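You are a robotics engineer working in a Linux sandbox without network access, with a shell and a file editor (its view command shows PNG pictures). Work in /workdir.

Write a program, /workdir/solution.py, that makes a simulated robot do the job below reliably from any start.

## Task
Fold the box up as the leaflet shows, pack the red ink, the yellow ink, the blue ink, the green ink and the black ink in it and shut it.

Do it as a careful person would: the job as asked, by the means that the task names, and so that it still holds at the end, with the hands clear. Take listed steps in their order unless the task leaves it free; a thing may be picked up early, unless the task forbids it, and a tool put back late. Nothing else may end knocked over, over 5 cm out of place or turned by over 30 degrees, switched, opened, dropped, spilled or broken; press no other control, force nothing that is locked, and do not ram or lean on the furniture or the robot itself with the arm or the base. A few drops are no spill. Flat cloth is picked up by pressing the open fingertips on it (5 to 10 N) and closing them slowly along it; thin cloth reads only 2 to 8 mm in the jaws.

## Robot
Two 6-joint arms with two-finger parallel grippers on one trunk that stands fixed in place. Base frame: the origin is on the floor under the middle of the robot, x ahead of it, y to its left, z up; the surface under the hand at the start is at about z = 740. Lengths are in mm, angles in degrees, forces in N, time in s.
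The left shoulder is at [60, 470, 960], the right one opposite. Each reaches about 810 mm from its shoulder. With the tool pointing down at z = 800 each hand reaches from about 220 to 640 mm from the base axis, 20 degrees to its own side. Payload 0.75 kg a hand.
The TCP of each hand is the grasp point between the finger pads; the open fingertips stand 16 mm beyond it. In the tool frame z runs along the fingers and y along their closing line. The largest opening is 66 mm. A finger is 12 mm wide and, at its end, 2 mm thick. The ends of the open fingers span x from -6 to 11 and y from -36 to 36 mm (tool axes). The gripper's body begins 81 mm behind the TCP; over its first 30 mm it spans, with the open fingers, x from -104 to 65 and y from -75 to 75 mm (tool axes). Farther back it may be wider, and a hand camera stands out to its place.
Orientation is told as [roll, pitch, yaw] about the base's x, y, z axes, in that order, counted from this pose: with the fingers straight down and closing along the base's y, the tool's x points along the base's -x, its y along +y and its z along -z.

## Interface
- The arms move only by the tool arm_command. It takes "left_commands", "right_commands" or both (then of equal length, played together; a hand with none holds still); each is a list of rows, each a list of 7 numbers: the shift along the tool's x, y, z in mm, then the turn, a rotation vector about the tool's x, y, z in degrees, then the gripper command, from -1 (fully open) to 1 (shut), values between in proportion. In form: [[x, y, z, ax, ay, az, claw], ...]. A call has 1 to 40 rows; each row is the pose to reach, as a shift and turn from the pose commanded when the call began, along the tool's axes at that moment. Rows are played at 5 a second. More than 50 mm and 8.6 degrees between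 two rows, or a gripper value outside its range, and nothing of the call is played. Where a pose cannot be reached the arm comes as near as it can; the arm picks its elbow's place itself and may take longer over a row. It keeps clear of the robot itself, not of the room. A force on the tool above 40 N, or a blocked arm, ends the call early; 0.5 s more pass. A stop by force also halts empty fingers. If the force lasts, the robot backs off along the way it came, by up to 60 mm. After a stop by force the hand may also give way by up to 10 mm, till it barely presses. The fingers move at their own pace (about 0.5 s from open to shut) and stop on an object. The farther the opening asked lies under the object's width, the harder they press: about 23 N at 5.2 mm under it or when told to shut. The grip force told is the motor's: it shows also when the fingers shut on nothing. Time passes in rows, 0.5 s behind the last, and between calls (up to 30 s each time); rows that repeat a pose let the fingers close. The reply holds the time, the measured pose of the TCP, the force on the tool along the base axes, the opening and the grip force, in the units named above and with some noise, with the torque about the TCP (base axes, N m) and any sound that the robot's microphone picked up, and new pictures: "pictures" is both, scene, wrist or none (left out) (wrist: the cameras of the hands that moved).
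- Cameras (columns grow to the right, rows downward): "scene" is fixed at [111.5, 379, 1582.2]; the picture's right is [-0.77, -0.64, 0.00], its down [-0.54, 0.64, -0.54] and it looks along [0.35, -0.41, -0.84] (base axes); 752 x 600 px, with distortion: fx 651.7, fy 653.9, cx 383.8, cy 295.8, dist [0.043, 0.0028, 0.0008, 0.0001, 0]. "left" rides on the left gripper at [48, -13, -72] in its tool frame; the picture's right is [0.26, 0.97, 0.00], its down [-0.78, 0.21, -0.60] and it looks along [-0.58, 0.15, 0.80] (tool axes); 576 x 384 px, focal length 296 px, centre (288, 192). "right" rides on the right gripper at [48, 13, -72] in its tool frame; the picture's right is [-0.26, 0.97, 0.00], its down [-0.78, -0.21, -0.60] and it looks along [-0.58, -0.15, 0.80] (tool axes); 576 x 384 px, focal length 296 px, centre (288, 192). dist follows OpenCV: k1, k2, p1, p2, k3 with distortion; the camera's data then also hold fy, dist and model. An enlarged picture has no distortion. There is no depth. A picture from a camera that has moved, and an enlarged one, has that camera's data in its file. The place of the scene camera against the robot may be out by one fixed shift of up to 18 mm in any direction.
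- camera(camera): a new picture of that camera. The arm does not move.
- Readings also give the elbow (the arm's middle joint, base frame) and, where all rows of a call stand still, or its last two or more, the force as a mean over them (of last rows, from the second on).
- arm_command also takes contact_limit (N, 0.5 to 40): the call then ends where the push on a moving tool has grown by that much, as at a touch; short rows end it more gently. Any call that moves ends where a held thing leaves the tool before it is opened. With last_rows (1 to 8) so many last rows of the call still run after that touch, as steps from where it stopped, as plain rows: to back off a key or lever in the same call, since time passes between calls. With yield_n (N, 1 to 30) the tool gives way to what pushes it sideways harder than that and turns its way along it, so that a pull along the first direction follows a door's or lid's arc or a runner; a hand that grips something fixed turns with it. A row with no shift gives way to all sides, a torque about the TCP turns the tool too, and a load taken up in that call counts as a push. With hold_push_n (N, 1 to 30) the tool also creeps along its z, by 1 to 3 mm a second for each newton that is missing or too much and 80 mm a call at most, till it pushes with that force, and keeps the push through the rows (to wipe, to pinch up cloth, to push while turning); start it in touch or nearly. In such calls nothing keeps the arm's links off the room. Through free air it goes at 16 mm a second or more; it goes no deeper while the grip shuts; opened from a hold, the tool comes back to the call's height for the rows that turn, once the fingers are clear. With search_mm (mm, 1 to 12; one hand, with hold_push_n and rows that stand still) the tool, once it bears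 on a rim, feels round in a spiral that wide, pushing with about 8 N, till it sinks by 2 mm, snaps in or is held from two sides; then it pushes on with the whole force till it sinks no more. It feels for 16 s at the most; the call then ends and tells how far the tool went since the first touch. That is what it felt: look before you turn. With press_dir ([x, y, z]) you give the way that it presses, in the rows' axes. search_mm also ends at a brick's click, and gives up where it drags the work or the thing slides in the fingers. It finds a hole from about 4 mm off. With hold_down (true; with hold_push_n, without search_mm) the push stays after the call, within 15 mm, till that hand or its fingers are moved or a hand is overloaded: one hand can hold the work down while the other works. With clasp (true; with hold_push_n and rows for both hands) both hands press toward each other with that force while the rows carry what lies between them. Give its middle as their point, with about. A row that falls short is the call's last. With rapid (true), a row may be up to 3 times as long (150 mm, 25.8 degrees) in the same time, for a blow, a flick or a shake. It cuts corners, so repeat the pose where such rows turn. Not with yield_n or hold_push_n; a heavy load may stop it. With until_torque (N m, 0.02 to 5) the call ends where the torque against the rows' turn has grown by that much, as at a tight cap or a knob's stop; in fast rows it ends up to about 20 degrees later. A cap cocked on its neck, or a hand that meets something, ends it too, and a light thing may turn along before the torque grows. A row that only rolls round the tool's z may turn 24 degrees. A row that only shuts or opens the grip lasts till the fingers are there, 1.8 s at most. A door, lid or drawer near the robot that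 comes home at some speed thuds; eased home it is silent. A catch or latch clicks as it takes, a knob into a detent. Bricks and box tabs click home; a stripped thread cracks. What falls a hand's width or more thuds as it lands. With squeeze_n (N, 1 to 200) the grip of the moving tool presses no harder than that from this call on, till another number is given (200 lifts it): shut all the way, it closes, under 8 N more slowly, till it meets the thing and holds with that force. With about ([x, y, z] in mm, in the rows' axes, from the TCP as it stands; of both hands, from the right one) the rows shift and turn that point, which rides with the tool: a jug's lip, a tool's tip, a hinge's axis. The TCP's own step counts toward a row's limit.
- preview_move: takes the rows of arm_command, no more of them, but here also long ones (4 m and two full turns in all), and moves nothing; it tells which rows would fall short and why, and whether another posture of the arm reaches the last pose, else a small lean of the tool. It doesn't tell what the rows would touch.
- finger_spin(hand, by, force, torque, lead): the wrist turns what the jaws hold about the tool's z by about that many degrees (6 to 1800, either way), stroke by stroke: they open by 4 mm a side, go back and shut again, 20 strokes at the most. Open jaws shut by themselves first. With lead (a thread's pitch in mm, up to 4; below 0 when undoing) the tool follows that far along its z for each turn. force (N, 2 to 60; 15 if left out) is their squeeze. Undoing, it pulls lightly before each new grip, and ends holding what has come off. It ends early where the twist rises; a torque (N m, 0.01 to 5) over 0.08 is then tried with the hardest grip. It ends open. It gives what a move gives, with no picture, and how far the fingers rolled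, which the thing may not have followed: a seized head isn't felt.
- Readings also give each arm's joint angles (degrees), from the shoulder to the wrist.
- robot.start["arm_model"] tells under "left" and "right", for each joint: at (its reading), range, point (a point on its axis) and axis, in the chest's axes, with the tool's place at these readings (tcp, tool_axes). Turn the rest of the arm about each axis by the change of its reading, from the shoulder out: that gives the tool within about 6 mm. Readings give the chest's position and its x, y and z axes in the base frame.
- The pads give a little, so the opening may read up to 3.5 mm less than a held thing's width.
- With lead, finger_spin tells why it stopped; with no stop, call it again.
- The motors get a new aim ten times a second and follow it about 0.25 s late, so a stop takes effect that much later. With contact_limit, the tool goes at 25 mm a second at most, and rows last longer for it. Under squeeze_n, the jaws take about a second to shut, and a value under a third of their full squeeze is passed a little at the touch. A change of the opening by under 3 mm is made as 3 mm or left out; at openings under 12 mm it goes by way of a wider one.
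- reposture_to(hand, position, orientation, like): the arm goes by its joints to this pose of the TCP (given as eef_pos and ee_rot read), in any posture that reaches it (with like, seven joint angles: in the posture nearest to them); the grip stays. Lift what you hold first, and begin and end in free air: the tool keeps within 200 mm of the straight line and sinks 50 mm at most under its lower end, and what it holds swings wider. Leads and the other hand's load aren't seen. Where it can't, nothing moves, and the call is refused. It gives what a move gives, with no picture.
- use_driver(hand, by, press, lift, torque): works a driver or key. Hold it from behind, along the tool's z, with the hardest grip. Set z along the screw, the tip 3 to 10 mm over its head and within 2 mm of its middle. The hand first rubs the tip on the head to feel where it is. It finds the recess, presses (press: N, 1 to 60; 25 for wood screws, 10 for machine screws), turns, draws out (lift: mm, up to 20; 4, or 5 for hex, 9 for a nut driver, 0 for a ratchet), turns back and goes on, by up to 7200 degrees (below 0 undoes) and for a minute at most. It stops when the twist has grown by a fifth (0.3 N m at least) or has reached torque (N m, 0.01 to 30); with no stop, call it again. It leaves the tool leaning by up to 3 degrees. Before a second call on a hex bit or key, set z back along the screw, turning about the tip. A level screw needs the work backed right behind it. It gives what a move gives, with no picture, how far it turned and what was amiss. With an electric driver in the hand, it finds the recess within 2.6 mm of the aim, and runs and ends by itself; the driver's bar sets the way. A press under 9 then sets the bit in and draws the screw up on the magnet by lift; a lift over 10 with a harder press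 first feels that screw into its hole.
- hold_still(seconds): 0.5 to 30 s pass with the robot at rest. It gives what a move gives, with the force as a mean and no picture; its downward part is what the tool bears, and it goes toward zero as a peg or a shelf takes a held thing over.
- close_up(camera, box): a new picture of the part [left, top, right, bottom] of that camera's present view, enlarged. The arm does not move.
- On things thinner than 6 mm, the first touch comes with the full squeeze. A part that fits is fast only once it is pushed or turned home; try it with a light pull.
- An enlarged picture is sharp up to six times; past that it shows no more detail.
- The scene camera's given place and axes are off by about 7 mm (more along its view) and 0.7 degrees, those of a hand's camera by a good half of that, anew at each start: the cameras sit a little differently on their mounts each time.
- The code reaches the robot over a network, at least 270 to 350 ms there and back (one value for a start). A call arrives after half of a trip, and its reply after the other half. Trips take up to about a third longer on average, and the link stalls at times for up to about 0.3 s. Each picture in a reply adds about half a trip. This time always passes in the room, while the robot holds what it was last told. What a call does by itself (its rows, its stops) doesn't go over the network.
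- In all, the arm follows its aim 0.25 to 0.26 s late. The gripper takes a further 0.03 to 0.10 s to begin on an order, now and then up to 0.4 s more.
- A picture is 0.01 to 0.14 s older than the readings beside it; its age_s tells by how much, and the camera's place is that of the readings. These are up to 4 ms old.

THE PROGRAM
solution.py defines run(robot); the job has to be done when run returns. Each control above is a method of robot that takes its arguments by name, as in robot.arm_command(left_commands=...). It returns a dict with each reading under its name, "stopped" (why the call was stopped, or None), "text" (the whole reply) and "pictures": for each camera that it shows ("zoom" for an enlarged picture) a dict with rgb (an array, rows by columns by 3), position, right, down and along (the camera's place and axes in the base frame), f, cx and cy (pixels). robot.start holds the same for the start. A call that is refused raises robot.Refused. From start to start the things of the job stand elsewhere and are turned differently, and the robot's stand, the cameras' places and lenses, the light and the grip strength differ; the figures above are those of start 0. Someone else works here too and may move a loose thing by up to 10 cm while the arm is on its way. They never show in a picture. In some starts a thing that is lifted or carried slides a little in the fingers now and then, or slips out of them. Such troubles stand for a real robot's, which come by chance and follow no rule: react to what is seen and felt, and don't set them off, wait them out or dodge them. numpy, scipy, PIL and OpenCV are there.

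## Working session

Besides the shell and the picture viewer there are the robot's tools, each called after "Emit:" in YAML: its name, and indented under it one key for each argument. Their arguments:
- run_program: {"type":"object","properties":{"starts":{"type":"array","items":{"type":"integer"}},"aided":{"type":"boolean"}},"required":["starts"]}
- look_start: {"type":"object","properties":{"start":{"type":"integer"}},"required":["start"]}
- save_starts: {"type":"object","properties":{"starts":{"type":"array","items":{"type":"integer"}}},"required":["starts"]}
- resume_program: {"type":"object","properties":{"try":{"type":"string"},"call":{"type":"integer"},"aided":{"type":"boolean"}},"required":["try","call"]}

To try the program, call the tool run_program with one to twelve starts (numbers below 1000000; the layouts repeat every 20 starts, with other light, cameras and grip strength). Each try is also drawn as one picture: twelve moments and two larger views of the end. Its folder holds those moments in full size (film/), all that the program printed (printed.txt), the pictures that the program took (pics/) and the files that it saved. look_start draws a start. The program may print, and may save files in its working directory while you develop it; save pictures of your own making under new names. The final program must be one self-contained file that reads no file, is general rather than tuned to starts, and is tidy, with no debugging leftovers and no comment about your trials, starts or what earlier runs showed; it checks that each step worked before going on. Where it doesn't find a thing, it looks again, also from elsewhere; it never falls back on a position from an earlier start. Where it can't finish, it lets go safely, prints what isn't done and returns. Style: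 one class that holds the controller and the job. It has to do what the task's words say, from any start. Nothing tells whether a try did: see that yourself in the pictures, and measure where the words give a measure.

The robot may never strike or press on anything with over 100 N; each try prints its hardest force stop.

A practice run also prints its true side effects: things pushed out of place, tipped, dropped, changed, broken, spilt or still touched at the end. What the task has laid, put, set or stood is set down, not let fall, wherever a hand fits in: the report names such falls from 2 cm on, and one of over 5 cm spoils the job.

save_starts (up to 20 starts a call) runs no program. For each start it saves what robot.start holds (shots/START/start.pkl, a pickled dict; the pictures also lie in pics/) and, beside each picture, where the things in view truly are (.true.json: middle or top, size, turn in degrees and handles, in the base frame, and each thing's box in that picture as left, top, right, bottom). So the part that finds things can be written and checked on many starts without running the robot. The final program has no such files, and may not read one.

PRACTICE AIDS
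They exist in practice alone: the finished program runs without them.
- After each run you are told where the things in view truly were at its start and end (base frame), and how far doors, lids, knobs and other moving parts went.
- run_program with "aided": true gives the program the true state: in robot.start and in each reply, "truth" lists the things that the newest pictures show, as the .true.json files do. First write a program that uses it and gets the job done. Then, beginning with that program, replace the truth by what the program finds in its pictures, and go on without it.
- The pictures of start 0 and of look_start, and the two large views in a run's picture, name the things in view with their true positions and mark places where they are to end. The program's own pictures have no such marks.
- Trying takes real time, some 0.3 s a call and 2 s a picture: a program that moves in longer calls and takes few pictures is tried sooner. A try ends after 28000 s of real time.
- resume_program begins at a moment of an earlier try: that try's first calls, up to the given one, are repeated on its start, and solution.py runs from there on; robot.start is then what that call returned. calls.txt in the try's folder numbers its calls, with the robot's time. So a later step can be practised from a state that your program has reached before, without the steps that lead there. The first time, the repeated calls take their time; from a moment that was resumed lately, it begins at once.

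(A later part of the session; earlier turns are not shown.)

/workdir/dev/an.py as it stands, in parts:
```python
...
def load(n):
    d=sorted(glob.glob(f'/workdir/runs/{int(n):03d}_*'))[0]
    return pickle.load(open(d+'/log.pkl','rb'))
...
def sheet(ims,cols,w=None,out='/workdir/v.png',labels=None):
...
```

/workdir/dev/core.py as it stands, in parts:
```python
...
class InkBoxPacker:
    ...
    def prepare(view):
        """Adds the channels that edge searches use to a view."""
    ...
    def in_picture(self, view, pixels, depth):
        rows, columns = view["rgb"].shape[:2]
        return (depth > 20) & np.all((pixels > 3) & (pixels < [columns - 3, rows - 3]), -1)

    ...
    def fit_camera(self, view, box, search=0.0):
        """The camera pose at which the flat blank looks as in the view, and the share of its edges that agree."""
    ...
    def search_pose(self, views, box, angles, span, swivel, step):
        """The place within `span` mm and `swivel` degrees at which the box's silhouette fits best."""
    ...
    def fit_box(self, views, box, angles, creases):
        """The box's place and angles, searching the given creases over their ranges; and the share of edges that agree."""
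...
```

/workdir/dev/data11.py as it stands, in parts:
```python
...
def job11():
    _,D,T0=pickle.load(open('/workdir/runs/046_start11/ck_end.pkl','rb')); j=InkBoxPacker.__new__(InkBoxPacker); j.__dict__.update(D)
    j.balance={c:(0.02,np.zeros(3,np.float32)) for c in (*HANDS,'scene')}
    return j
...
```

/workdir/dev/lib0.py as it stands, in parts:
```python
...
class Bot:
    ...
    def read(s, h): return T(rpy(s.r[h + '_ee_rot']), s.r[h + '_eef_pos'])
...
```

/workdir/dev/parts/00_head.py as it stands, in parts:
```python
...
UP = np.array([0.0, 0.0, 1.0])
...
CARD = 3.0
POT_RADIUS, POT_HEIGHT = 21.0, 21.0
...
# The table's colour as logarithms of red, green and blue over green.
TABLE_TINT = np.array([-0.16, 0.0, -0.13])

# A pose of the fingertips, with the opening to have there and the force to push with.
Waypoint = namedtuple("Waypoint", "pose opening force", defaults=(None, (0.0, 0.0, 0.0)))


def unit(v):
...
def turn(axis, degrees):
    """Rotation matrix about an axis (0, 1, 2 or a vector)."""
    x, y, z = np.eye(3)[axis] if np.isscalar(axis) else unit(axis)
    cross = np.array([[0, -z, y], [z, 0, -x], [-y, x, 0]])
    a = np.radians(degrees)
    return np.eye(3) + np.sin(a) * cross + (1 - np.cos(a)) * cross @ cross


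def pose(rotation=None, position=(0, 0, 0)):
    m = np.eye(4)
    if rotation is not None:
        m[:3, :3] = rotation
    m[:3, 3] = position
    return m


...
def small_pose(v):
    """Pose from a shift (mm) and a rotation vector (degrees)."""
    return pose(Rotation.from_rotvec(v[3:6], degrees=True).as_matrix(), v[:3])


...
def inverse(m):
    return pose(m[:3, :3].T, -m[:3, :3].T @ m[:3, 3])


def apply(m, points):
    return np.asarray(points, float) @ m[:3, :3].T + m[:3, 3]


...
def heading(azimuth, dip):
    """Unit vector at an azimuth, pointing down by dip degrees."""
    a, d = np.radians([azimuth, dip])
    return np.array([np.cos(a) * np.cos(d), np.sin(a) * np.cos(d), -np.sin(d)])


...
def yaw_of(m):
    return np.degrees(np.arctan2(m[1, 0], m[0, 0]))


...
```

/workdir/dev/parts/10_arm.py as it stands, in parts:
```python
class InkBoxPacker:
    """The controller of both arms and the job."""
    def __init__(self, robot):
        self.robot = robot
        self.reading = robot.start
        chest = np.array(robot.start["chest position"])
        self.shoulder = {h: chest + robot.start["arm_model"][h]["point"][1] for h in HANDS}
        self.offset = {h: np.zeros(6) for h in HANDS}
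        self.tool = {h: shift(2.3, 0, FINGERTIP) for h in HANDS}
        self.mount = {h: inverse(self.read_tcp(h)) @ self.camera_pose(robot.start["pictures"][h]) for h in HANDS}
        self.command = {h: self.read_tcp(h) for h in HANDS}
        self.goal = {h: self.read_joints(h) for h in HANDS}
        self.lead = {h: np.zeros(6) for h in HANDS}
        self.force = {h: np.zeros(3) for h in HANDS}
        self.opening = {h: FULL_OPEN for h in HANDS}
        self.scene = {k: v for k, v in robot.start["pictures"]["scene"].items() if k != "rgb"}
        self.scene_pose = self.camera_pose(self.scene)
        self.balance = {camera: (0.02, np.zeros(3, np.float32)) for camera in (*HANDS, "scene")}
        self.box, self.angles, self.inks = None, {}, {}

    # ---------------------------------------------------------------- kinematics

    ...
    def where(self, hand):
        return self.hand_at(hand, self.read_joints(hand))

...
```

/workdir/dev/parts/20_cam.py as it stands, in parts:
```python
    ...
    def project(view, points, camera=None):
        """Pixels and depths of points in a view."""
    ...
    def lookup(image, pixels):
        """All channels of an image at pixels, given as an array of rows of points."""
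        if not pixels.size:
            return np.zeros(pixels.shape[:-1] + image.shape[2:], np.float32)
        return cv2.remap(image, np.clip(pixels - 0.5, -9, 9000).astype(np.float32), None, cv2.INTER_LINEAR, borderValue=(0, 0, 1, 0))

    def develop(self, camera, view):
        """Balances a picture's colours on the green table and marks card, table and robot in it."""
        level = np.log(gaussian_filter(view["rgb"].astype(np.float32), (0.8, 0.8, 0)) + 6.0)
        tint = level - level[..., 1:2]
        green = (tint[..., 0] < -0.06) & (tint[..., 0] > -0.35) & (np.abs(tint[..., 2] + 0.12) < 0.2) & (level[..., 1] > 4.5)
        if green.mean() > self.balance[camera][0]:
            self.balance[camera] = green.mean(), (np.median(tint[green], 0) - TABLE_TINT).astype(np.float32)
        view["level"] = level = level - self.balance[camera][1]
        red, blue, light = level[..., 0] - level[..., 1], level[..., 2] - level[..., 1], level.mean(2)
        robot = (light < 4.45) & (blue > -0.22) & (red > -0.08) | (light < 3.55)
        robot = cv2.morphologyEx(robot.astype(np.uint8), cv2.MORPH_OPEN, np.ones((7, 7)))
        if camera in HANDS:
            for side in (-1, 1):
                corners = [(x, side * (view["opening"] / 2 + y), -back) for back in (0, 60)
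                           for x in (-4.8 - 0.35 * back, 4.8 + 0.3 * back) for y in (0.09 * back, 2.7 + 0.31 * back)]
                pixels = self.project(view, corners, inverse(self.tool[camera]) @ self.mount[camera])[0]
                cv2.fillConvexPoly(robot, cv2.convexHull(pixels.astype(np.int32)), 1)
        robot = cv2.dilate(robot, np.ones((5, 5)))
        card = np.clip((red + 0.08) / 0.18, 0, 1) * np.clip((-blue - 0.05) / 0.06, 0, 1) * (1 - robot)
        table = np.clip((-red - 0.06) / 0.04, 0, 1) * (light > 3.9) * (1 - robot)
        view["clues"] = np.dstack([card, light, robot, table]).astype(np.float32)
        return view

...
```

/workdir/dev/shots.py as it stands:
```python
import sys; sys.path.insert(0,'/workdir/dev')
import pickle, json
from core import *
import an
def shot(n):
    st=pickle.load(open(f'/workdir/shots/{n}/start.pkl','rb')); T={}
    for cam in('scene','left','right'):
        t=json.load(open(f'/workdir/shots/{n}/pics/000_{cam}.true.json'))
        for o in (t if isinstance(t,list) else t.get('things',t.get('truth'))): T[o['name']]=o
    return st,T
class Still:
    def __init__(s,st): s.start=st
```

View /workdir/v.png

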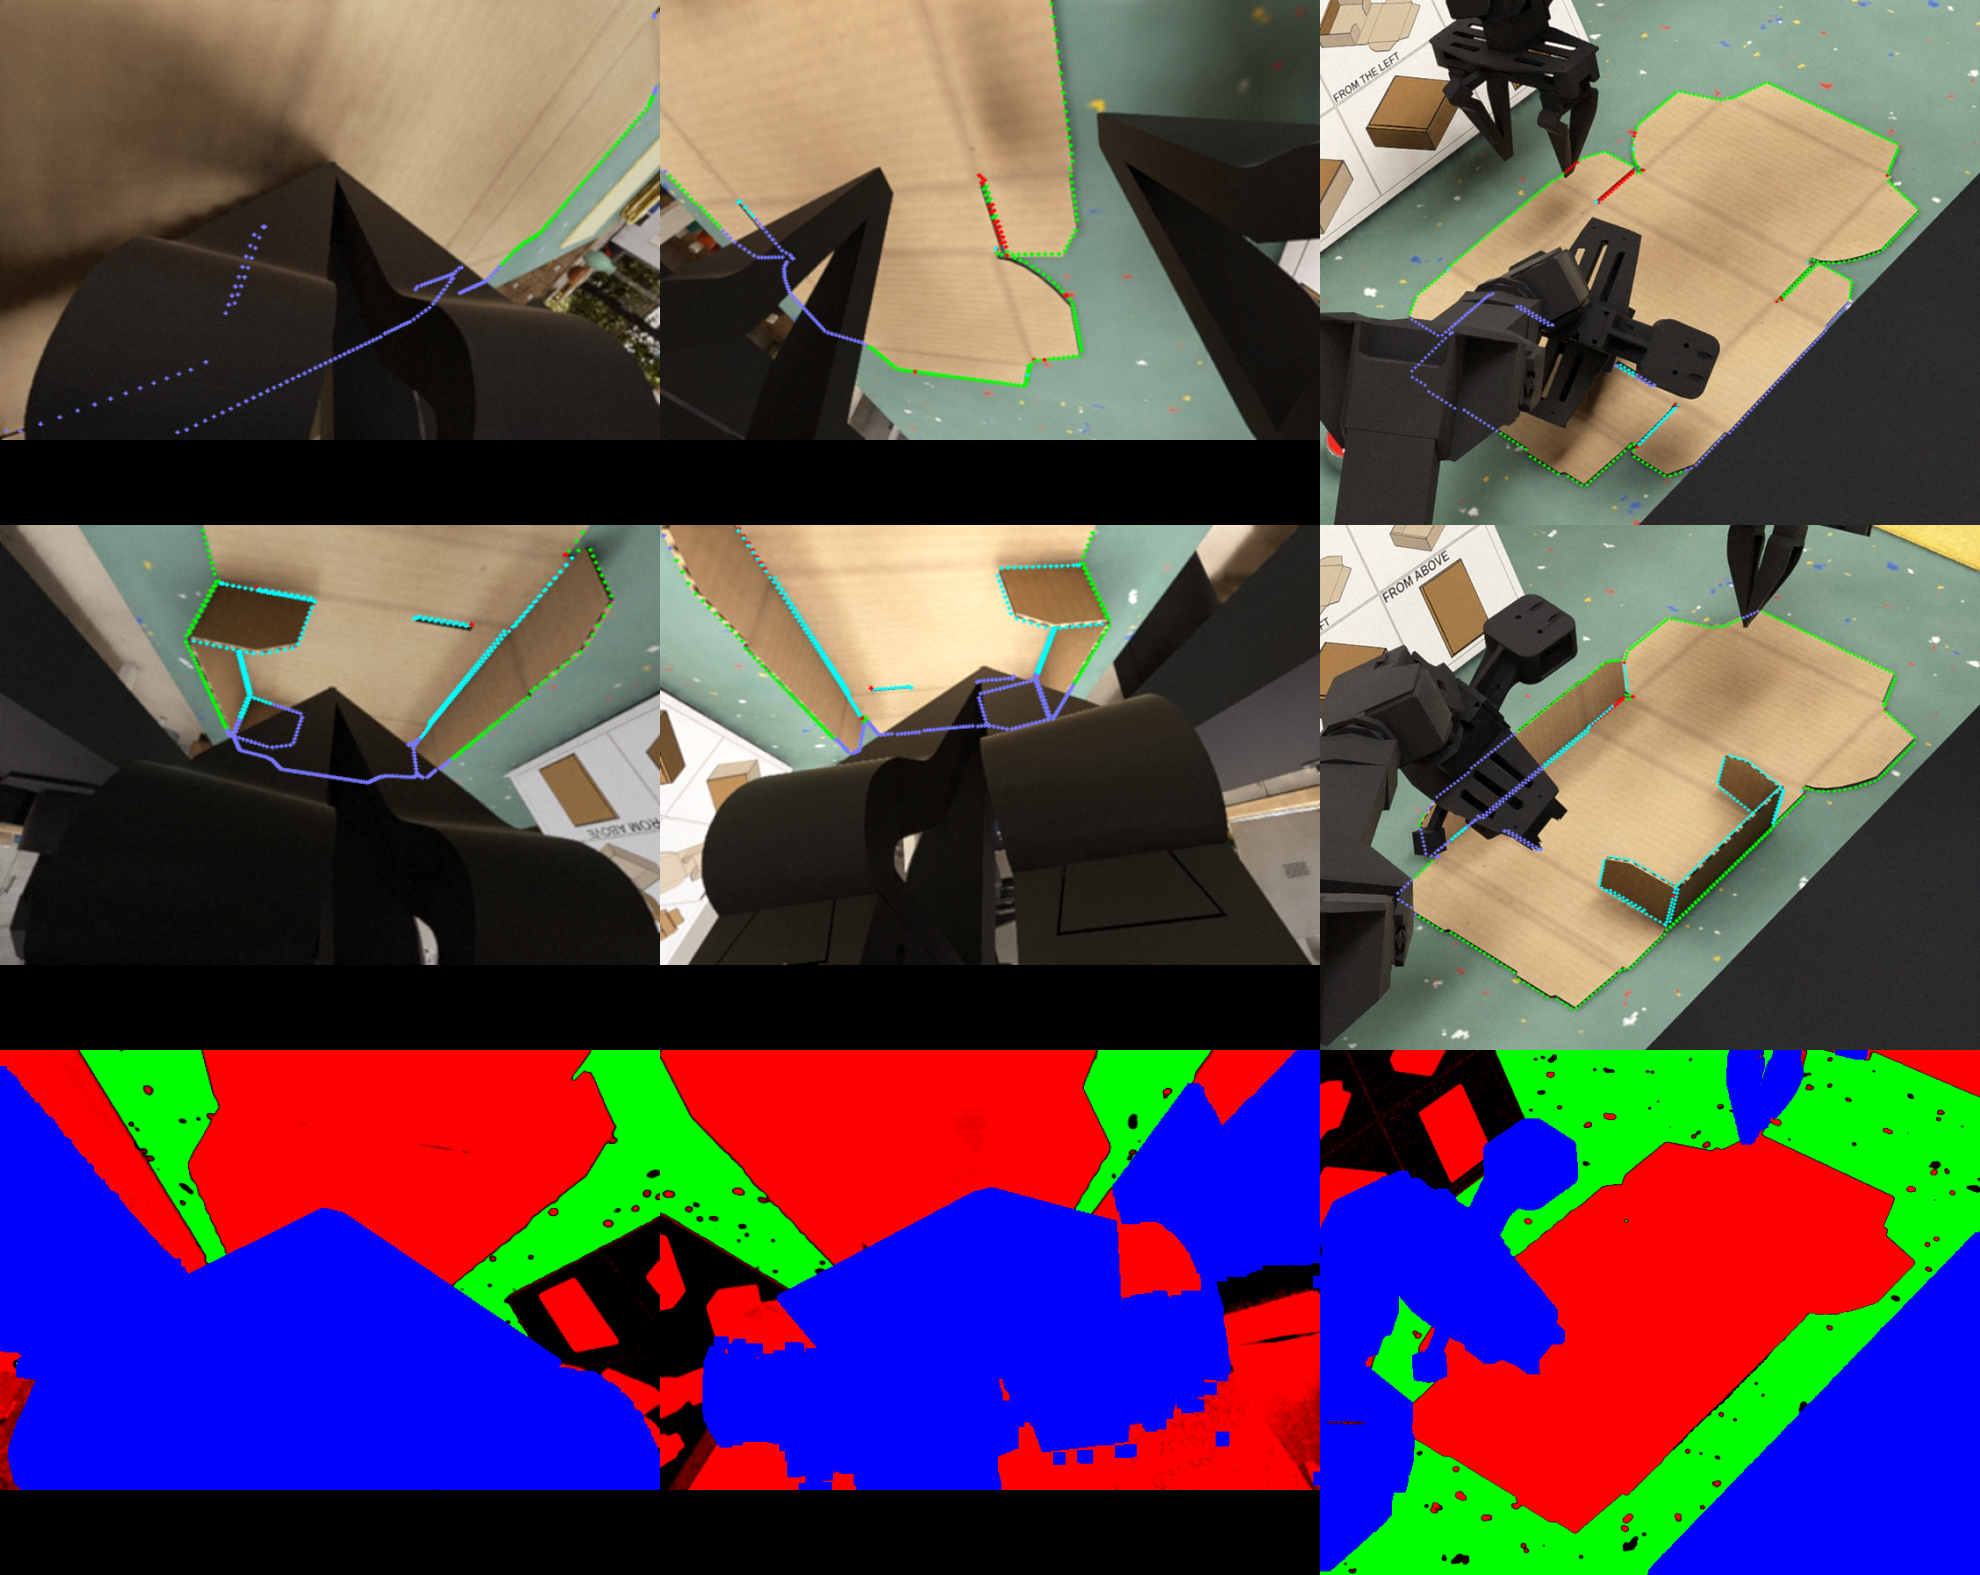

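```bash
cd /workdir/dev; sed -i 's/corners = \[(x, side \* (view\["opening"\] \/ 2 + y), -back) for back in (0, 60)/corners = [(x, side * (view["opening"] \/ 2 + y), -back) for back in (0, 72)/' parts/20_cam.py; python build.py; cat > t_track.py <<'EOF'
from data11 import *
j=job11(); C,cam=pickle.load(open('/tmp/cases11.pkl','rb')); rng=np.random.default_rng(0); prev={}
short=lambda n:''.join(w[0] for w in n.split())
for n,V,B,A,tilt in C:
    V=[j.develop(v.get('hand','scene'),v) for v in V]
    A={k:a for k,a in A.items() if abs(a)>2}
    changed={k:(0,130) for k in A if abs(A[k]-prev.get(k,0))>12}
    if len(changed)>2: changed={}
    A0={k:(a+rng.normal()*3 if k not in changed else 60) for k,a in A.items()}; prev=A
    B0=B@small_pose([*rng.normal(size=2)*5,0,0,0,rng.normal()*2]); t=time.time()
    b,a,q=j.fit_box(V,B0,A0,changed); d=inverse(B)@b
    print(n,'q%.2f'%q,'d(%.1f %.1f %.1f)'%(d[0,3],d[1,3],yaw_of(d)),' '.join(f"{short(k)}{'*'*(k in changed)}{A[k]:.0f}{a.get(k,0)-A[k]:+.0f}" for k in A if abs(a.get(k,0)-A[k])>2.5 or k in changed),'tilt',tilt,'t%.1f'%(time.time()-t))
EOF
python t_track.py
```

```text
29:55:bring q0.88 d(-0.3 0.9 -0.1)  tilt 0 t0.1
29:66:far q0.90 d(-0.1 0.8 -0.1)  tilt 0 t0.1
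29:80:far q0.93 d(-0.4 -0.4 0.3) fs*81+1 tilt 0 t0.3
29:90:near q0.87 d(0.3 -0.3 0.2)  tilt 0 t0.1
29:104:near q0.95 d(0.6 -0.2 0.0) ns*82-1 tilt 0 t0.3
29:110:hold q0.95 d(-0.6 0.3 -0.1)  tilt 0 t0.1
29:119:ear11 q0.92 d(-0.7 -0.4 -0.2)  tilt 0 t0.1
31:110:hold q0.95 d(-0.8 0.2 -0.2)  tilt 0 t0.1
31:119:ear11 q0.91 d(-0.5 -0.2 -0.2)  tilt 0 t0.1
31:129:ear11 q0.92 d(-0.8 -0.0 -0.0) ns*68-2 nbe*84-1 tilt 0 t0.5
31:135:ear1-1 q0.89 d(-0.7 0.2 -0.0) nbe83+3 tilt 0 t0.1
31:145:ear1-1 q0.93 d(-0.7 0.4 -0.1) nfe*85-1 tilt 0 t0.3
31:157:bring q0.93 d(-1.0 -0.0 -0.1) ns*83-1 tilt 0 t0.3
31:171:bring q0.96 d(-0.9 0.4 0.4)  tilt 0 t0.1
31:180:ear-1-1 q0.94 d(-1.5 0.2 0.3)  tilt 0 t0.1
31:190:ear-1-1 q0.93 d(-1.0 0.5 0.4) ffe*84-1 tilt 0 t0.3
31:196:ear-11 q0.92 d(-0.8 0.2 0.4) ffe84-5 tilt 0 t0.1
31:206:ear-11 q0.97 d(0.2 0.5 0.4) fbe*84+0 tilt 0 t0.3
31:218:bring2 q0.98 d(-1.1 0.5 0.3) ffe84-3 fs*82+1 tilt 0 t0.4
31:232:bring2 q0.98 d(-0.4 0.3 0.4)  tilt 0 t0.1
32:242:F1 q0.98 d(-1.1 -0.2 0.4)  tilt 0 t0.1
32:262:F3 q0.90 d(-1.1 1.0 0.4) fw*42-1 nfe84-3 tilt 0 t0.5
32:279:F3 q0.95 d(-1.0 0.4 0.3) fw*77-2 nfe87+3 ffe86-3 ns81-3 tilt 0 t0.5
43:288:free q0.88 d(-0.9 -0.2 0.4) nfe90+3 iw99+6 fw90-4 wt81-5 tilt 0 t0.1
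43:293:free q0.92 d(-0.5 -0.7 0.0) nfe90-5 iw99+6 wt81-6 tilt 0 t0.2
43:307:tilted q0.87 d(-0.4 -1.9 0.0) bw*44+1 wt82+8 ffe90-6 tilt 1 t0.6
43:312:near q0.89 d(-0.1 -0.4 -0.1) nfe90+6 iw99+3 wt82-3 tilt 0 t0.2
43:323:near q0.95 d(0.2 -2.3 0.1) nfe90-6 bw44-3 iw98-3 l-6+8 ffe90-5 nw*84-2 tilt 0 t0.4
43:328:far q0.95 d(0.1 -2.7 0.0) nfe90-8 bw44-6 iw98+5 wt82+3 tilt 0 t0.1
44:312: q0.93 d(-0.2 -0.9 -0.4) nfe90+4 tilt 0 t0.1
44:317:near q0.87 d(-0.4 -0.4 0.5) iw99+3 ffe90+4 tilt 0 t0.1
44:328:near q0.85 d(-1.9 -2.0 -0.1) nfe90-8 iw99+3 wt82+5 ffe90+3 nbe85-3 l-6+8 nw*85+2 tilt 2 t0.3
44:333:far q0.92 d(-1.6 2.4 0.7) nfe90+3 fw90-4 l-2-3 bw44-3 tilt 2 t0.1
44:344:far q0.64 d(-0.7 3.4 -0.4) iw98-5 wt82-3 f-12+10 ns89-5 ffe90-3 nbe85-3 fs89+3 l-8+3 nw85-4 fw*86-7 fbe*86-51 tilt 3 t0.6
44:349:flap q0.53 d(-1.5 0.6 -0.3) fw90-4 iw98+3 wt82-5 ns89-3 ffe90-3 fs89-7 l-8+6 bw44-4 nw85-4 fw86-7 fbe86-3 tilt 3 t0.1
44:360:flap q0.86 d(-2.6 0.0 -0.2) nfe90-4 iw98+5 f*70-3 ffe90-7 fs89-5 bw44-13 nw85-4 tilt 2 t0.4
45:369:down q0.80 d(0.3 -0.3 0.2) nfe90-7 iw97+6 bw*30-0 tilt 0 t0.7
45:432:pack q0.90 d(-0.8 -0.1 -0.2) nfe90-6 nw*85-2 fbe*84+1 tilt 0 t0.7
46:443:shut q0.46 d(-0.5 -0.3 0.1) wt82+10 nfe90-6 f70+6 nw85+5 tilt 0 t0.1
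46:454:shut q0.75 d(-0.5 0.1 -0.2) iw97+7 nfe90-8 nbe90-5 fbe90-7 l*64+28 fw87+6 nw85-6 bw*90-1 tilt 0 t1.2
46:466:shut q0.86 d(-0.8 0.4 0.3) iw97-3 nfe90+3 f*85-62 nbe90-4 fbe90+4 l*95+0 fw88-3 nw88-8 tilt 0 t1.0
```

```bash
cd /workdir/runs; for r in 031 032 040 041 042 043 044 045; do echo "## $r"; sed -n '/^RESUME=/,$p' ${r}_start11/solution.py | tail -n +2 | cut -c1-260; done; /workdir/pr 40 | head -40; /workdir/pr 42
```

```text
## 031
def experiment(s):
    s.tag('hold'); s.stand_by(); s.let_go('left'); s.find_box(); s.hold('left', (-30, -160), facing(80, 47, -90), 16)
    for side, end, st in ((1, 1, -1), (1, -1, -1), (-1, -1, -1), (-1, 1, 1)):
        if (side, end) == (-1, -1):
            s.tag('bring'); s.stand_by(); s.let_go('left'); s.find_box(); s.bring(360, -210); s.hold('left', (45, -160), facing(80, 47, -90), 16)
        s.tag(f'ear{side}{end}'); s.fold_ear(side, end, st); s.move('right', s.rise('right', 130)); s.find_box()
        if side * end < 0: s.tag(f'nudge{side}'); s.nudge_side(side)
    s.tag('bring2'); s.stand_by(); s.let_go('left'); s.find_box(); s.bring(345, -170)
    s.ck('ears')
## 032
def experiment(s):
    s.tag('F1'); s.hold('right', (0, 20), facing(270, 48, 90), 18); s.lean_on('right', (0, -5, -18))
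    s.scoop('left', 'front wall', 0, 101.7, scooping((0, -1), 17, 0, -1), 88, 36, sway=18); s.ck('F1')
    s.tag('drag'); s.move('left', s.rise('left', 130)); s.lean_on('right', (0, 0, -12))
    s.slide(['right'], pose(turn(2, 180), [340, -100, 740])); s.lean_on('right', (0, -4, -18)); s.ck('F2')
    s.tag('F3'); s.roll_front()
    s.ck('F3'); s.find_box()
## 040
def experiment(s):
    s.tag('pre')
    def go(ws, step=6):
        s.move('left', *ws, step=step); s.trace('left', s.robot.tag, attitude=shift(y=ws[-1].opening / 2))
    first = s.jaws(48, 4, 3, 40, 30, 0, 6)
    s.travel('left', s.box @ shift(y=-40) @ inverse(s.box) @ first.pose, 30); s.find_box()
    go([s.jaws(*w) for w in [(48,4,3,40,30,0,6),(60,9,7,36,30,2,3),(70,15,12,32,32,3,3),(80,22,17,28,36,4,3),(88,30,24,25,40,5,2),(91,45,40,25,42,7,1)]])
    s.wait(4); s.trace('left', 'held')
    go([s.jaws(*w) for w in [(90,30,5,25,40,0,3),(65,25,5,30,34,0,4),(48,25,5,30,34,0,12)]], 10)
    s.ck('pre'); s.tag('roll')
    go([s.jaws(*w) for w in [(60,32,6,28,34,1,3),(72,40,7,26,38,2,3),(80,50,8,25,44,3,2),(82,68,10,22,50,4,1),(83,88,12,18,54,5)]])
    go([s.jaws(*w) for w in [(84,94,35,12,48,6),(86,94,58,6,40,6)]])
    s.tag('pinch'); H = facing(275, 48, 90)
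    s.move('right', s.target('right'), s.at(shift(0, 40, 15) @ H), s.at(shift(0, 62, 12) @ H), s.at(shift(0, 62, 5) @ H), s.at(shift(0, 62, 5) @ H, None, (0, 0, -12)), step=10)
    go([s.straddle(-44, 21, 40, 3, (0, -2, 0)), s.straddle(-39, 14, 40, 0, (0, 2, -3)), s.straddle(-39, 7, 40, 0, (0, 0, -1))], 5)
    go([s.straddle(-48, 7, 30, 0, (0, -3, 0)), s.straddle(-56, 7, 19, 0, (0, -2, 0)), s.straddle(-64, 7, 2)], 5)
    s.wait(2); s.trace('left', 'pinched'); s.ck('pinched')
    s.tag('seat')
    A = facing(308, 38, 90)
    s.move('right', s.target('right'), s.at(shift(0, 62, 70) @ facing(285, 44, 90)), s.at(shift(-72, -20, 64) @ A), s.at(shift(-72, -67, 60) @ A))
    s.move('right', s.at(shift(-72, -67, 53) @ A), s.at(shift(-72, -67, 53) @ A, None, (0, 0, -12)), step=5); s.trace('right', 'press')
    s.grip('left', 30, 5); s.trace('left', 'open'); s.trace('right', 'press')
    s.wait(3); s.trace('right', 'held')
    s.move('right', s.target('right'), s.at(shift(-72, -50, 64) @ A), s.at(shift(-40, 60, 90) @ A)); s.trace('right', 'off')
    s.move('left', s.rise('left', 100)); s.find_box(); s.trace('left', 'up'); s.ck('front')
## 041
def experiment(s):
    s.tag('free'); s.find_box()
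    s.move("left", s.straddle(-53, 10, 30)); s.move("left", s.straddle(-67, 10, 2), s.straddle(-67, 10, 2), step=5)
    s.move('right', s.target('right'), s.rise('right', 68), step=8); s.move('right', s.at(shift(-72, -20, 75) @ facing(308, 38, 90)), s.at(shift(-50, 70, 110) @ facing(290, 45, 90)))
    s.find_box(); s.wall_grip = inverse(s.box) @ s.target('left'); s.trace('left', 'grip')
    s.move('left', s.carry_box(B(385, -85)), step=8); s.find_box(); s.trace('left', 'moved'); s.wall_grip = inverse(s.box) @ s.target('left'); s.ck('front')
    s.tag('raise'); s.raise_lid(); s.find_box(); s.ck('raised')
    if getattr(s, 'dry', 0): s.angles['back wall'] = 55
    s.tag('near'); s.fold_wing(1); s.find_box()
    s.tag('far'); s.fold_wing(-1); s.find_box(); s.ck('wings')
    s.tag('flap'); s.fold_flap(); s.find_box(); s.ck('flap')
## 042
def experiment(s):
    s.tag('wipe'); A = shift(y=4.5)
    s.move('left', s.straddle(-67, 6, 2)); s.trace('left', 'centred', attitude=A)
    for f in (10, 16, 22):
        s.move('left', s.straddle(-67, 5, 2, 0, (0, -5, -f))); s.wait(1); s.trace('left', f'down {f}', attitude=A)
    s.move('left', s.straddle(-67, 5, 2)); s.grip('left', 30, 4); s.wait(3); s.trace('left', 'open')
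## 043
def experiment(s):
    s.tag('free')
    s.move("left", s.straddle(-54, 10, 30)); s.move("left", s.straddle(-67.5, 10, 0), s.straddle(-67.5, 10, 0), step=5)
    s.move('right', s.target('right'), s.rise('right', 30), s.at(shift(0, 110, 100) @ facing(275, 48, 90)), step=12)
    s.find_box(); s.wall_grip = inverse(s.box) @ s.target('left'); s.trace('left', 'grip')
    s.move('left', s.carry_box(B(385, -85)), step=8); s.find_box(); s.trace('left', 'moved'); s.wall_grip = inverse(s.box) @ s.target('left'); s.ck('front')
    s.tag('raise'); s.raise_lid(); s.find_box(); s.ck('raised')
    if getattr(s, 'dry', 0): s.angles['back wall'] = 55
    s.tag('near'); s.fold_wing(1); s.find_box()
    s.tag('far'); s.fold_wing(-1); s.find_box(); s.ck('wings')
    s.tag('flap'); s.fold_flap(); s.find_box(); s.ck('flap')
## 044
def experiment(s):
    s.move('left', s.carry_box(B(365, -80)), step=8); s.find_box()
    s.tag('near'); s.fold_wing(1); s.find_box()
    s.tag('far'); s.fold_wing(-1); s.find_box(); s.ck('wings')
    s.tag('flap'); s.fold_flap(); s.find_box(); s.ck('flap')
## 045
def experiment(s):
    s.tag('down'); s.swing('right', s.box @ shift(60, 300, 250) @ facing(290, 70, 0), 66)
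    s.move('left', s.carry_box(B(365, -70))._replace(force=(0, 0, -8)), step=8); s.trace('left', 'set')
    s.move('left', s.target('left')); s.grip('left', 34, 4); s.move('left', s.rise('left', 40), s.rise('left', 110), step=14); s.find_box(); s.find_inks()
    s.tag('pack')
    order = sorted(s.inks, key=lambda c: np.linalg.norm(s.inks[c] - s.box[:3, 3]))
    for c, seat in zip(order, [(42, 28), (-42, 28), (42, -26), (-42, -26), (0, 1)]):
        s.carry(c, apply(s.box, [*seat, 3]))
    s.travel('left', s.box @ shift(0, -120, 130) @ facing(90, 55, 0)); s.find_box(); s.find_inks('left')
    print({c: apply(inverse(s.box), p) for c, p in s.inks.items()}); s.ck('packed')
263 pre [ 48 -38  59] F [  4 -13  12] fw=93 iw=16 lbe=83 lfe=83 ls=81 rbe=83 rfe=112 rs=81 wt=58 d(0 0 -0) op41/0
264 held [ 47 -57  47] F [  3 -10  10] ls=83 rfe=113 rs=83 wt=65 d(0 0 -0) op41/0
265 pre [  47 -125   70] F [-6  8 -5] fw=52 iw=6 ls=82 rfe=85 wt=35 d(0 0 -0) op34/0
CK pre 265 t 614.2
266 roll [ 48 -40  49] F [ 5 -8  5] fw=86 iw=17 ls=88 rfe=92 rs=88 wt=82 d(0 0 -0) op55/2
267 roll [ 48 -51  24] F [ 5 -7  6] fw=88 iw=53 ls=90 rfe=90 rs=90 wt=97 d(0 -1 -0) op41/1
269 pinch [ 47 -36   8] F [  6 -12   3] fw=90 iw=48 lfe=91 d(0 -1 -0) op41/0
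270 pinch [ 47 -62   7] F [-3  2 -3] iw=85 wt=81 d(0 -1 -0) op20/24
271 pinched [ 47 -68   6] F [-2  0 -3] iw=109 rs=88 wt=71 d(-1 1 -0) op9/14
CK pinched 271 t 630.9
273 press [-72 -74  54] F [-7 -2 16] ls=88 d(-1 6 -0) 
274 open [ 46 -68   8] F [-5 11 -5] iw=99 wt=80 d(-1 6 1) op30/0
274 press [-72 -73  52] F [-5 -2 16]  d(-1 6 1) 
   ! 275 seat ['heard: click, click']
275 held [-72 -73  52] F [-4 -2 16]  d(-1 6 1) 
276 off [-54 -70  99] F [ 11 -35  -8] rbe=87 rs=92 d(48 45 -48) 
   ! 277 seat ['stopped in row 4 (left hand): the force on the tool passed its limit at 40 N (the readings are from after the stop); the commanded pose is now the measured one']
Traceback (most recent call last):
  File "solution.py", line 738, in run
    try: experiment(job)
         ~~~~~~~~~~^^^^^
  File "solution.py", line 781, in experiment
    s.move('left', s.rise('left', 100)); s.find_box(); s.trace('left', 'up'); s.ck('front')
    ~~~~~~^^^^^^^^^^^^^^^^^^^^^^^^^^^^^
  File "solution.py", line 350, in move
    return self.play({hand: self.plan(hand, waypoints, step)}, **options)
           ~~~~~~~~~^^^^^^^^^^^^^^^^^^^^^^^^^^^^^^^^^^^^^^^^^^^^^^^^^^^^^
  File "solution.py", line 347, in play
    raise Stopped(self.reading["stopped"] or "a row fell short")
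<run_path>.Stopped: stopped in row 4 (left hand): the force on the tool passed its limit at 40 N (the readings are from after the stop); the commanded pose is now the measured one
CK end 277 t 645.7
272 centred [ 47 -64   5] F [-8 17 -6] fw=90 iw=108 lbe=83 lfe=90 ls=88 rbe=83 rfe=90 rs=88 wt=72 d(-1 1 -0) op9/14
274 down 10 [ 48 -64   4] F [ 2  0 13] iw=105 wt=76 d(-1 1 -0) op9/14
276 down 16 [ 47 -65   4] F [-4 12 15] iw=100 wt=80 d(-1 1 -0) op9/14
   ! 277 wipe ['heard: click, click']
278 down 22 [ 48 -65   3] F [-4 11 21]  d(-1 1 -0) op9/14
281 open [ 48 -65   7] F [-4  7 -4] iw=98 d(-1 0 -0) op30/0
CK end 281 t 647.6
```

```bash
cd /workdir/dev; cat > parts/45_inks.py <<'EOF'

    # ---------------------------------------------------------------- finding the inks

    def from_above(self, view, image, height):
        """An image of a view laid out on the table map, for things at this height over the table."""
        pixels, depth = self.project(view, TABLE_MAP + (self.box[2, 3] + height) * UP)
        return self.lookup(image, np.where(self.in_picture(view, pixels, depth)[..., None], pixels, -9.0))

    @staticmethod
    def ink_colours(view):
        """For each ink, where a picture has its colour; and where it has a label's white."""
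        red, green, blue = np.moveaxis(view["level"], -1, 0)
        ramp = lambda value, low, high: np.clip((value - low) / (high - low), 0, 1)
        light, spread = view["level"].mean(2), np.ptp(view["level"], axis=2)
        return {"red": ramp(red - green, 0.4, 0.7),
                "yellow": ramp(np.minimum(red, green) - blue, 0.4, 0.6) * ramp(green - red, -0.3, -0.2) * ramp(green, 4.4, 4.7),
                "blue": ramp(blue - np.maximum(red, green), 0.2, 0.4),
                "green": ramp(np.minimum(green - red - 0.15, green - blue), 0.18, 0.3),
                "black": ramp(-light, -4.5, -4.15) * ramp(-spread, -0.4, -0.25)}, ramp(light, 4.6, 4.9) * ramp(red - green, -0.14, -0.07) * ramp(-spread, -0.35, -0.2)

    def spot_inks(self, view):
        """The pots that a view shows: for each colour, how well it is seen and where it stands."""
        colours, white = self.ink_colours(view)
        radius = MAP_STEP * np.hypot(*np.mgrid[-14:15, -14:15])
        mean = lambda image, low, high: cv2.filter2D(image, -1, ((radius >= low) & (radius < high)) / ((radius >= low) & (radius < high)).sum())
        label, found = self.from_above(view, white, POT_HEIGHT), {}
        centre, stripe = mean(label, 0, 4.5), mean(label, 0, 17)
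        for colour, mask in colours.items():
            above = self.from_above(view, mask, POT_HEIGHT)
            disc = mean(above, 0, 17)
            score = np.minimum(disc + stripe, 2 * disc) - mean(above, 23, 28) * (0.5 if colour == "black" else 1.0)
            score -= np.maximum(0.25 - centre, 0) * (3.0 if colour == "black" else 0.5)
            row, column = np.unravel_index(score.argmax(), score.shape)
            if score[row, column] > 0.6:
                spot, share = self.fit_pot(view, mask, TABLE_MAP[row, column])
                if share > 0.5:
                    found[colour] = share / np.linalg.norm(spot - view["pose"][:3, 3]), spot
        return found

    def fit_pot(self, view, mask, spot):
        """Fits a circle to a pot's coloured top; gives the middle of its foot and the share of the circle that agrees."""
        spot = np.r_[spot[:2], self.box[2, 3] + CARD * self.in_box(spot)]
        ways, radii = np.array([heading(a, 0) for a in range(0, 360, 6)]), np.arange(13.0, 26.0, 0.25)
        for _ in range(3):
            profile = self.lookup(mask, self.project(view, spot + POT_HEIGHT * UP + ways[:, None] * radii[:, None])[0])
            drop = gaussian_filter(profile[:, :-8] - profile[:, 8:], (0, 2))
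            reach, sharp = radii[4:-4][drop.argmax(1)], drop.max(1) > 0.25
            fit = least_squares(lambda x: np.r_[(reach - x[2] - ways[:, :2] @ x[:2]) * sharp, (x[2] - 19.5) * 2], [0, 0, 19.5], loss="cauchy", f_scale=0.7)
            spot[:2] += fit.x[:2]
        return spot, (sharp & (np.abs(fit.fun[:-1]) < 1.5)).mean() * (abs(fit.x[2] - 19.5) < 2.5)

    def in_box(self, spot):
        x, y, _ = apply(inverse(self.box), spot)
        return abs(x) < 80 and abs(y) < 58

    def note_inks(self, views):
        """Takes each pot's place from the view that shows it best, notes where the table is bare, and tells which pots were seen."""
        sightings = {}
        for view in views:
            self.bare |= cv2.morphologyEx((self.from_above(view, view["clues"], 0.0)[..., 3] > 0.5).astype(np.uint8), cv2.MORPH_CLOSE, np.ones((9, 9)))
            for colour, sighting in self.spot_inks(view).items():
                sightings.setdefault(colour, []).append(sighting)
        self.inks.update({colour: max(seen, key=lambda sighting: sighting[0])[1] for colour, seen in sightings.items()})
        return set(sightings)
EOF
python - <<'EOF'
p='/workdir/dev/parts/00_head.py'; s=open(p).read()
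s=s.replace('''TABLE_TINT = np.array([-0.16, 0.0, -0.13])
''','''TABLE_TINT = np.array([-0.16, 0.0, -0.13])
# The part of the table in the arms' reach, as a grid of points.
MAP_STEP = 2.0
TABLE_MAP = np.stack(np.meshgrid(np.arange(180, 760, MAP_STEP), np.arange(-420, 420, MAP_STEP), 0.0, indexing="ij"), -1)[:, :, 0]
INKS = ("red", "yellow", "blue", "green", "black")
''')
open(p,'w').write(s)
p='/workdir/dev/parts/10_arm.py'; s=open(p).read()
s=s.replace('''        self.box, self.angles, self.inks = None, {}, {}
''','''        self.box, self.angles, self.inks = None, {}, {}
        self.bare = np.zeros(TABLE_MAP.shape[:2], np.uint8)
''')
open(p,'w').write(s)
EOF
python build.py; cat > t_ink.py <<'EOF'
from shots import *
import time
np.set_printoptions(precision=1,suppress=True,linewidth=200)
for n in range(20):
    st,T=shot(n); j=InkBoxPacker(Still(st)); B=pose(turn(2,T['box']['yaw']),[*T['box']['centre'][:2],740]); j.box=B
    v=j.develop('scene',dict(st['pictures']['scene'],pose=j.scene_pose)); t=time.time()
    b=j.search_pose([v],pose(turn(2,180),[400,-160,740]),{},190,50,9); t1=time.time()-t
    b,_,q=j.fit_box([v],b,{},{}); d=inverse(B)@b
    cam,m,q2=j.fit_camera(j.prepare(v),B,4); v['pose']=cam; t=time.time()
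    F=j.spot_inks(v); vis=[o['name'].split()[0] for o in (lambda t:t if isinstance(t,list) else t.get('things',t.get('truth')))(json.load(open(f'/workdir/shots/{n}/pics/000_scene.true.json'))) if o['name'].endswith(' ink')]
    print(n,'q%.2f %.2f'%(q,q2),'d(%.0f %.0f %.1f)'%(d[0,3],d[1,3],yaw_of(d)),'t%.1f %.1f'%(t1,time.time()-t),' '.join(f"{c}:{np.linalg.norm(s[:2]-T.get(c+' ink',{'centre':[0,0]})['centre'][:2]):.0f}/{w*np.linalg.norm(s-cam[:3,3]):.2f}" for c,(w,s) in F.items()),'MISSED',[c for c in vis if c not in F])
EOF
python t_ink.py
```

```text
0 q0.76 1.00 d(-9 -0 -0.5) t0.9 0.2 red:3/1.00 yellow:3/1.00 blue:3/1.00 green:3/0.92 black:3/0.80 MISSED []
1 q0.75 0.77 d(-4 26 0.1) t0.7 0.2 red:2/0.92 yellow:4/0.95 blue:1/1.00 green:3/0.78 MISSED ['black']
2 q0.60 1.00 d(-9 12 -0.6) t0.7 0.2 red:3/1.00 yellow:2/1.00 green:2/1.00 black:1/1.00 MISSED ['blue']
3 q0.79 0.76 d(-13 9 0.4) t0.7 0.2 yellow:2/0.87 blue:1/0.83 MISSED ['red', 'green', 'black']
4 q0.65 1.00 d(-5 3 0.2) t0.6 0.2 red:3/1.00 blue:2/1.00 green:2/0.98 black:2/1.00 MISSED ['yellow']
5 q0.82 0.92 d(4 -8 -0.2) t0.7 0.2 red:2/1.00 yellow:1/1.00 blue:2/1.00 green:2/0.85 MISSED ['black']
6 q0.86 0.99 d(-6 -9 -0.0) t0.7 0.2 red:2/1.00 yellow:2/0.98 blue:2/0.60 green:3/0.95 MISSED ['black']
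7 q0.72 0.21 d(-16 -10 -0.2) t0.7 0.2 red:38/1.00 yellow:36/0.88 green:42/0.85 black:29/0.92 MISSED ['blue']
8 q0.75 1.00 d(-1 1 -0.4) t0.8 0.2 red:1/1.00 yellow:1/0.97 blue:0/1.00 green:0/0.83 black:1/0.77 MISSED []
9 q0.50 0.76 d(8 14 0.2) t0.8 0.2 red:2/1.00 yellow:2/1.00 blue:3/1.00 green:2/1.00 black:2/1.00 MISSED []
10 q0.83 0.93 d(3 -18 -0.5) t0.7 0.2 red:1/1.00 yellow:2/0.73 blue:2/1.00 green:1/0.82 black:1/0.92 MISSED []
11 q0.59 0.99 d(5 -15 -0.3) t0.6 0.2 red:1/0.88 yellow:2/1.00 blue:1/0.87 MISSED ['green']
12 q0.88 1.00 d(-12 -3 -0.1) t0.7 0.2 red:2/1.00 blue:1/1.00 green:2/0.78 MISSED ['yellow', 'black']
13 q0.65 1.00 d(-3 -12 0.4) t0.7 0.2 red:2/1.00 yellow:2/1.00 blue:2/0.92 green:2/0.77 MISSED ['black']
14 q0.58 0.68 d(-4 11 -0.6) t0.7 0.2 red:2/1.00 yellow:3/1.00 blue:1/1.00 green:2/0.88 black:2/1.00 MISSED []
15 q0.72 0.99 d(-5 10 -0.4) t0.7 0.2 red:2/1.00 yellow:2/1.00 blue:2/1.00 green:2/0.85 black:2/0.97 MISSED []
16 q0.62 0.99 d(6 -6 -0.4) t0.7 0.2 red:2/1.00 yellow:3/1.00 blue:1/1.00 green:2/0.80 black:2/1.00 MISSED []
17 q0.63 1.00 d(12 -1 -0.6) t0.7 0.2 yellow:2/1.00 blue:1/1.00 green:2/1.00 MISSED ['red', 'black']
18 q0.61 1.00 d(6 -19 0.1) t0.7 0.2 red:1/1.00 yellow:2/0.98 blue:2/0.62 black:2/0.87 MISSED ['green']
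19 q0.81 0.90 d(4 -14 -0.3) t0.8 0.2 red:4/1.00 yellow:4/1.00 blue:4/1.00 green:5/0.85 black:3/0.78 MISSED []
```

```bash
cd /workdir/dev; python -c "
from shots import *
np.set_printoptions(precision=2,suppress=True,linewidth=200)
ims=[];lab=[]
for n,c in ((1,'black'),(3,'black'),(4,'yellow'),(13,'black'),(17,'black'),(0,'black'),(8,'black'),(1,'green'),(7,'yellow'),(7,'black')):
    st,T=shot(n); j=InkBoxPacker(Still(st)); B=pose(turn(2,T['box']['yaw']),[*T['box']['centre'][:2],740]); j.box=B
    v=j.develop('scene',dict(st['pictures']['scene'],pose=j.scene_pose))
    cam,m,q2=j.fit_camera(j.prepare(v),B,4)
    if q2>.5: v['pose']=cam
    p=j.project(v,np.array(T[c+' ink']['centre'])+[0,0,10])[0].astype(int)
    cr=lambda im: cv2.resize(im[p[1]-35:p[1]+35,p[0]-35:p[0]+35],(210,210),interpolation=cv2.INTER_NEAREST)
    col,w=j.ink_colours(v)
    ims+=[cr(v['rgb']),cr((np.dstack([col[c],w,w])*255).astype(np.uint8))]; lab+=[n,'']
an.sheet(ims,8,labels=lab)
"
```

```text
(no output)
```

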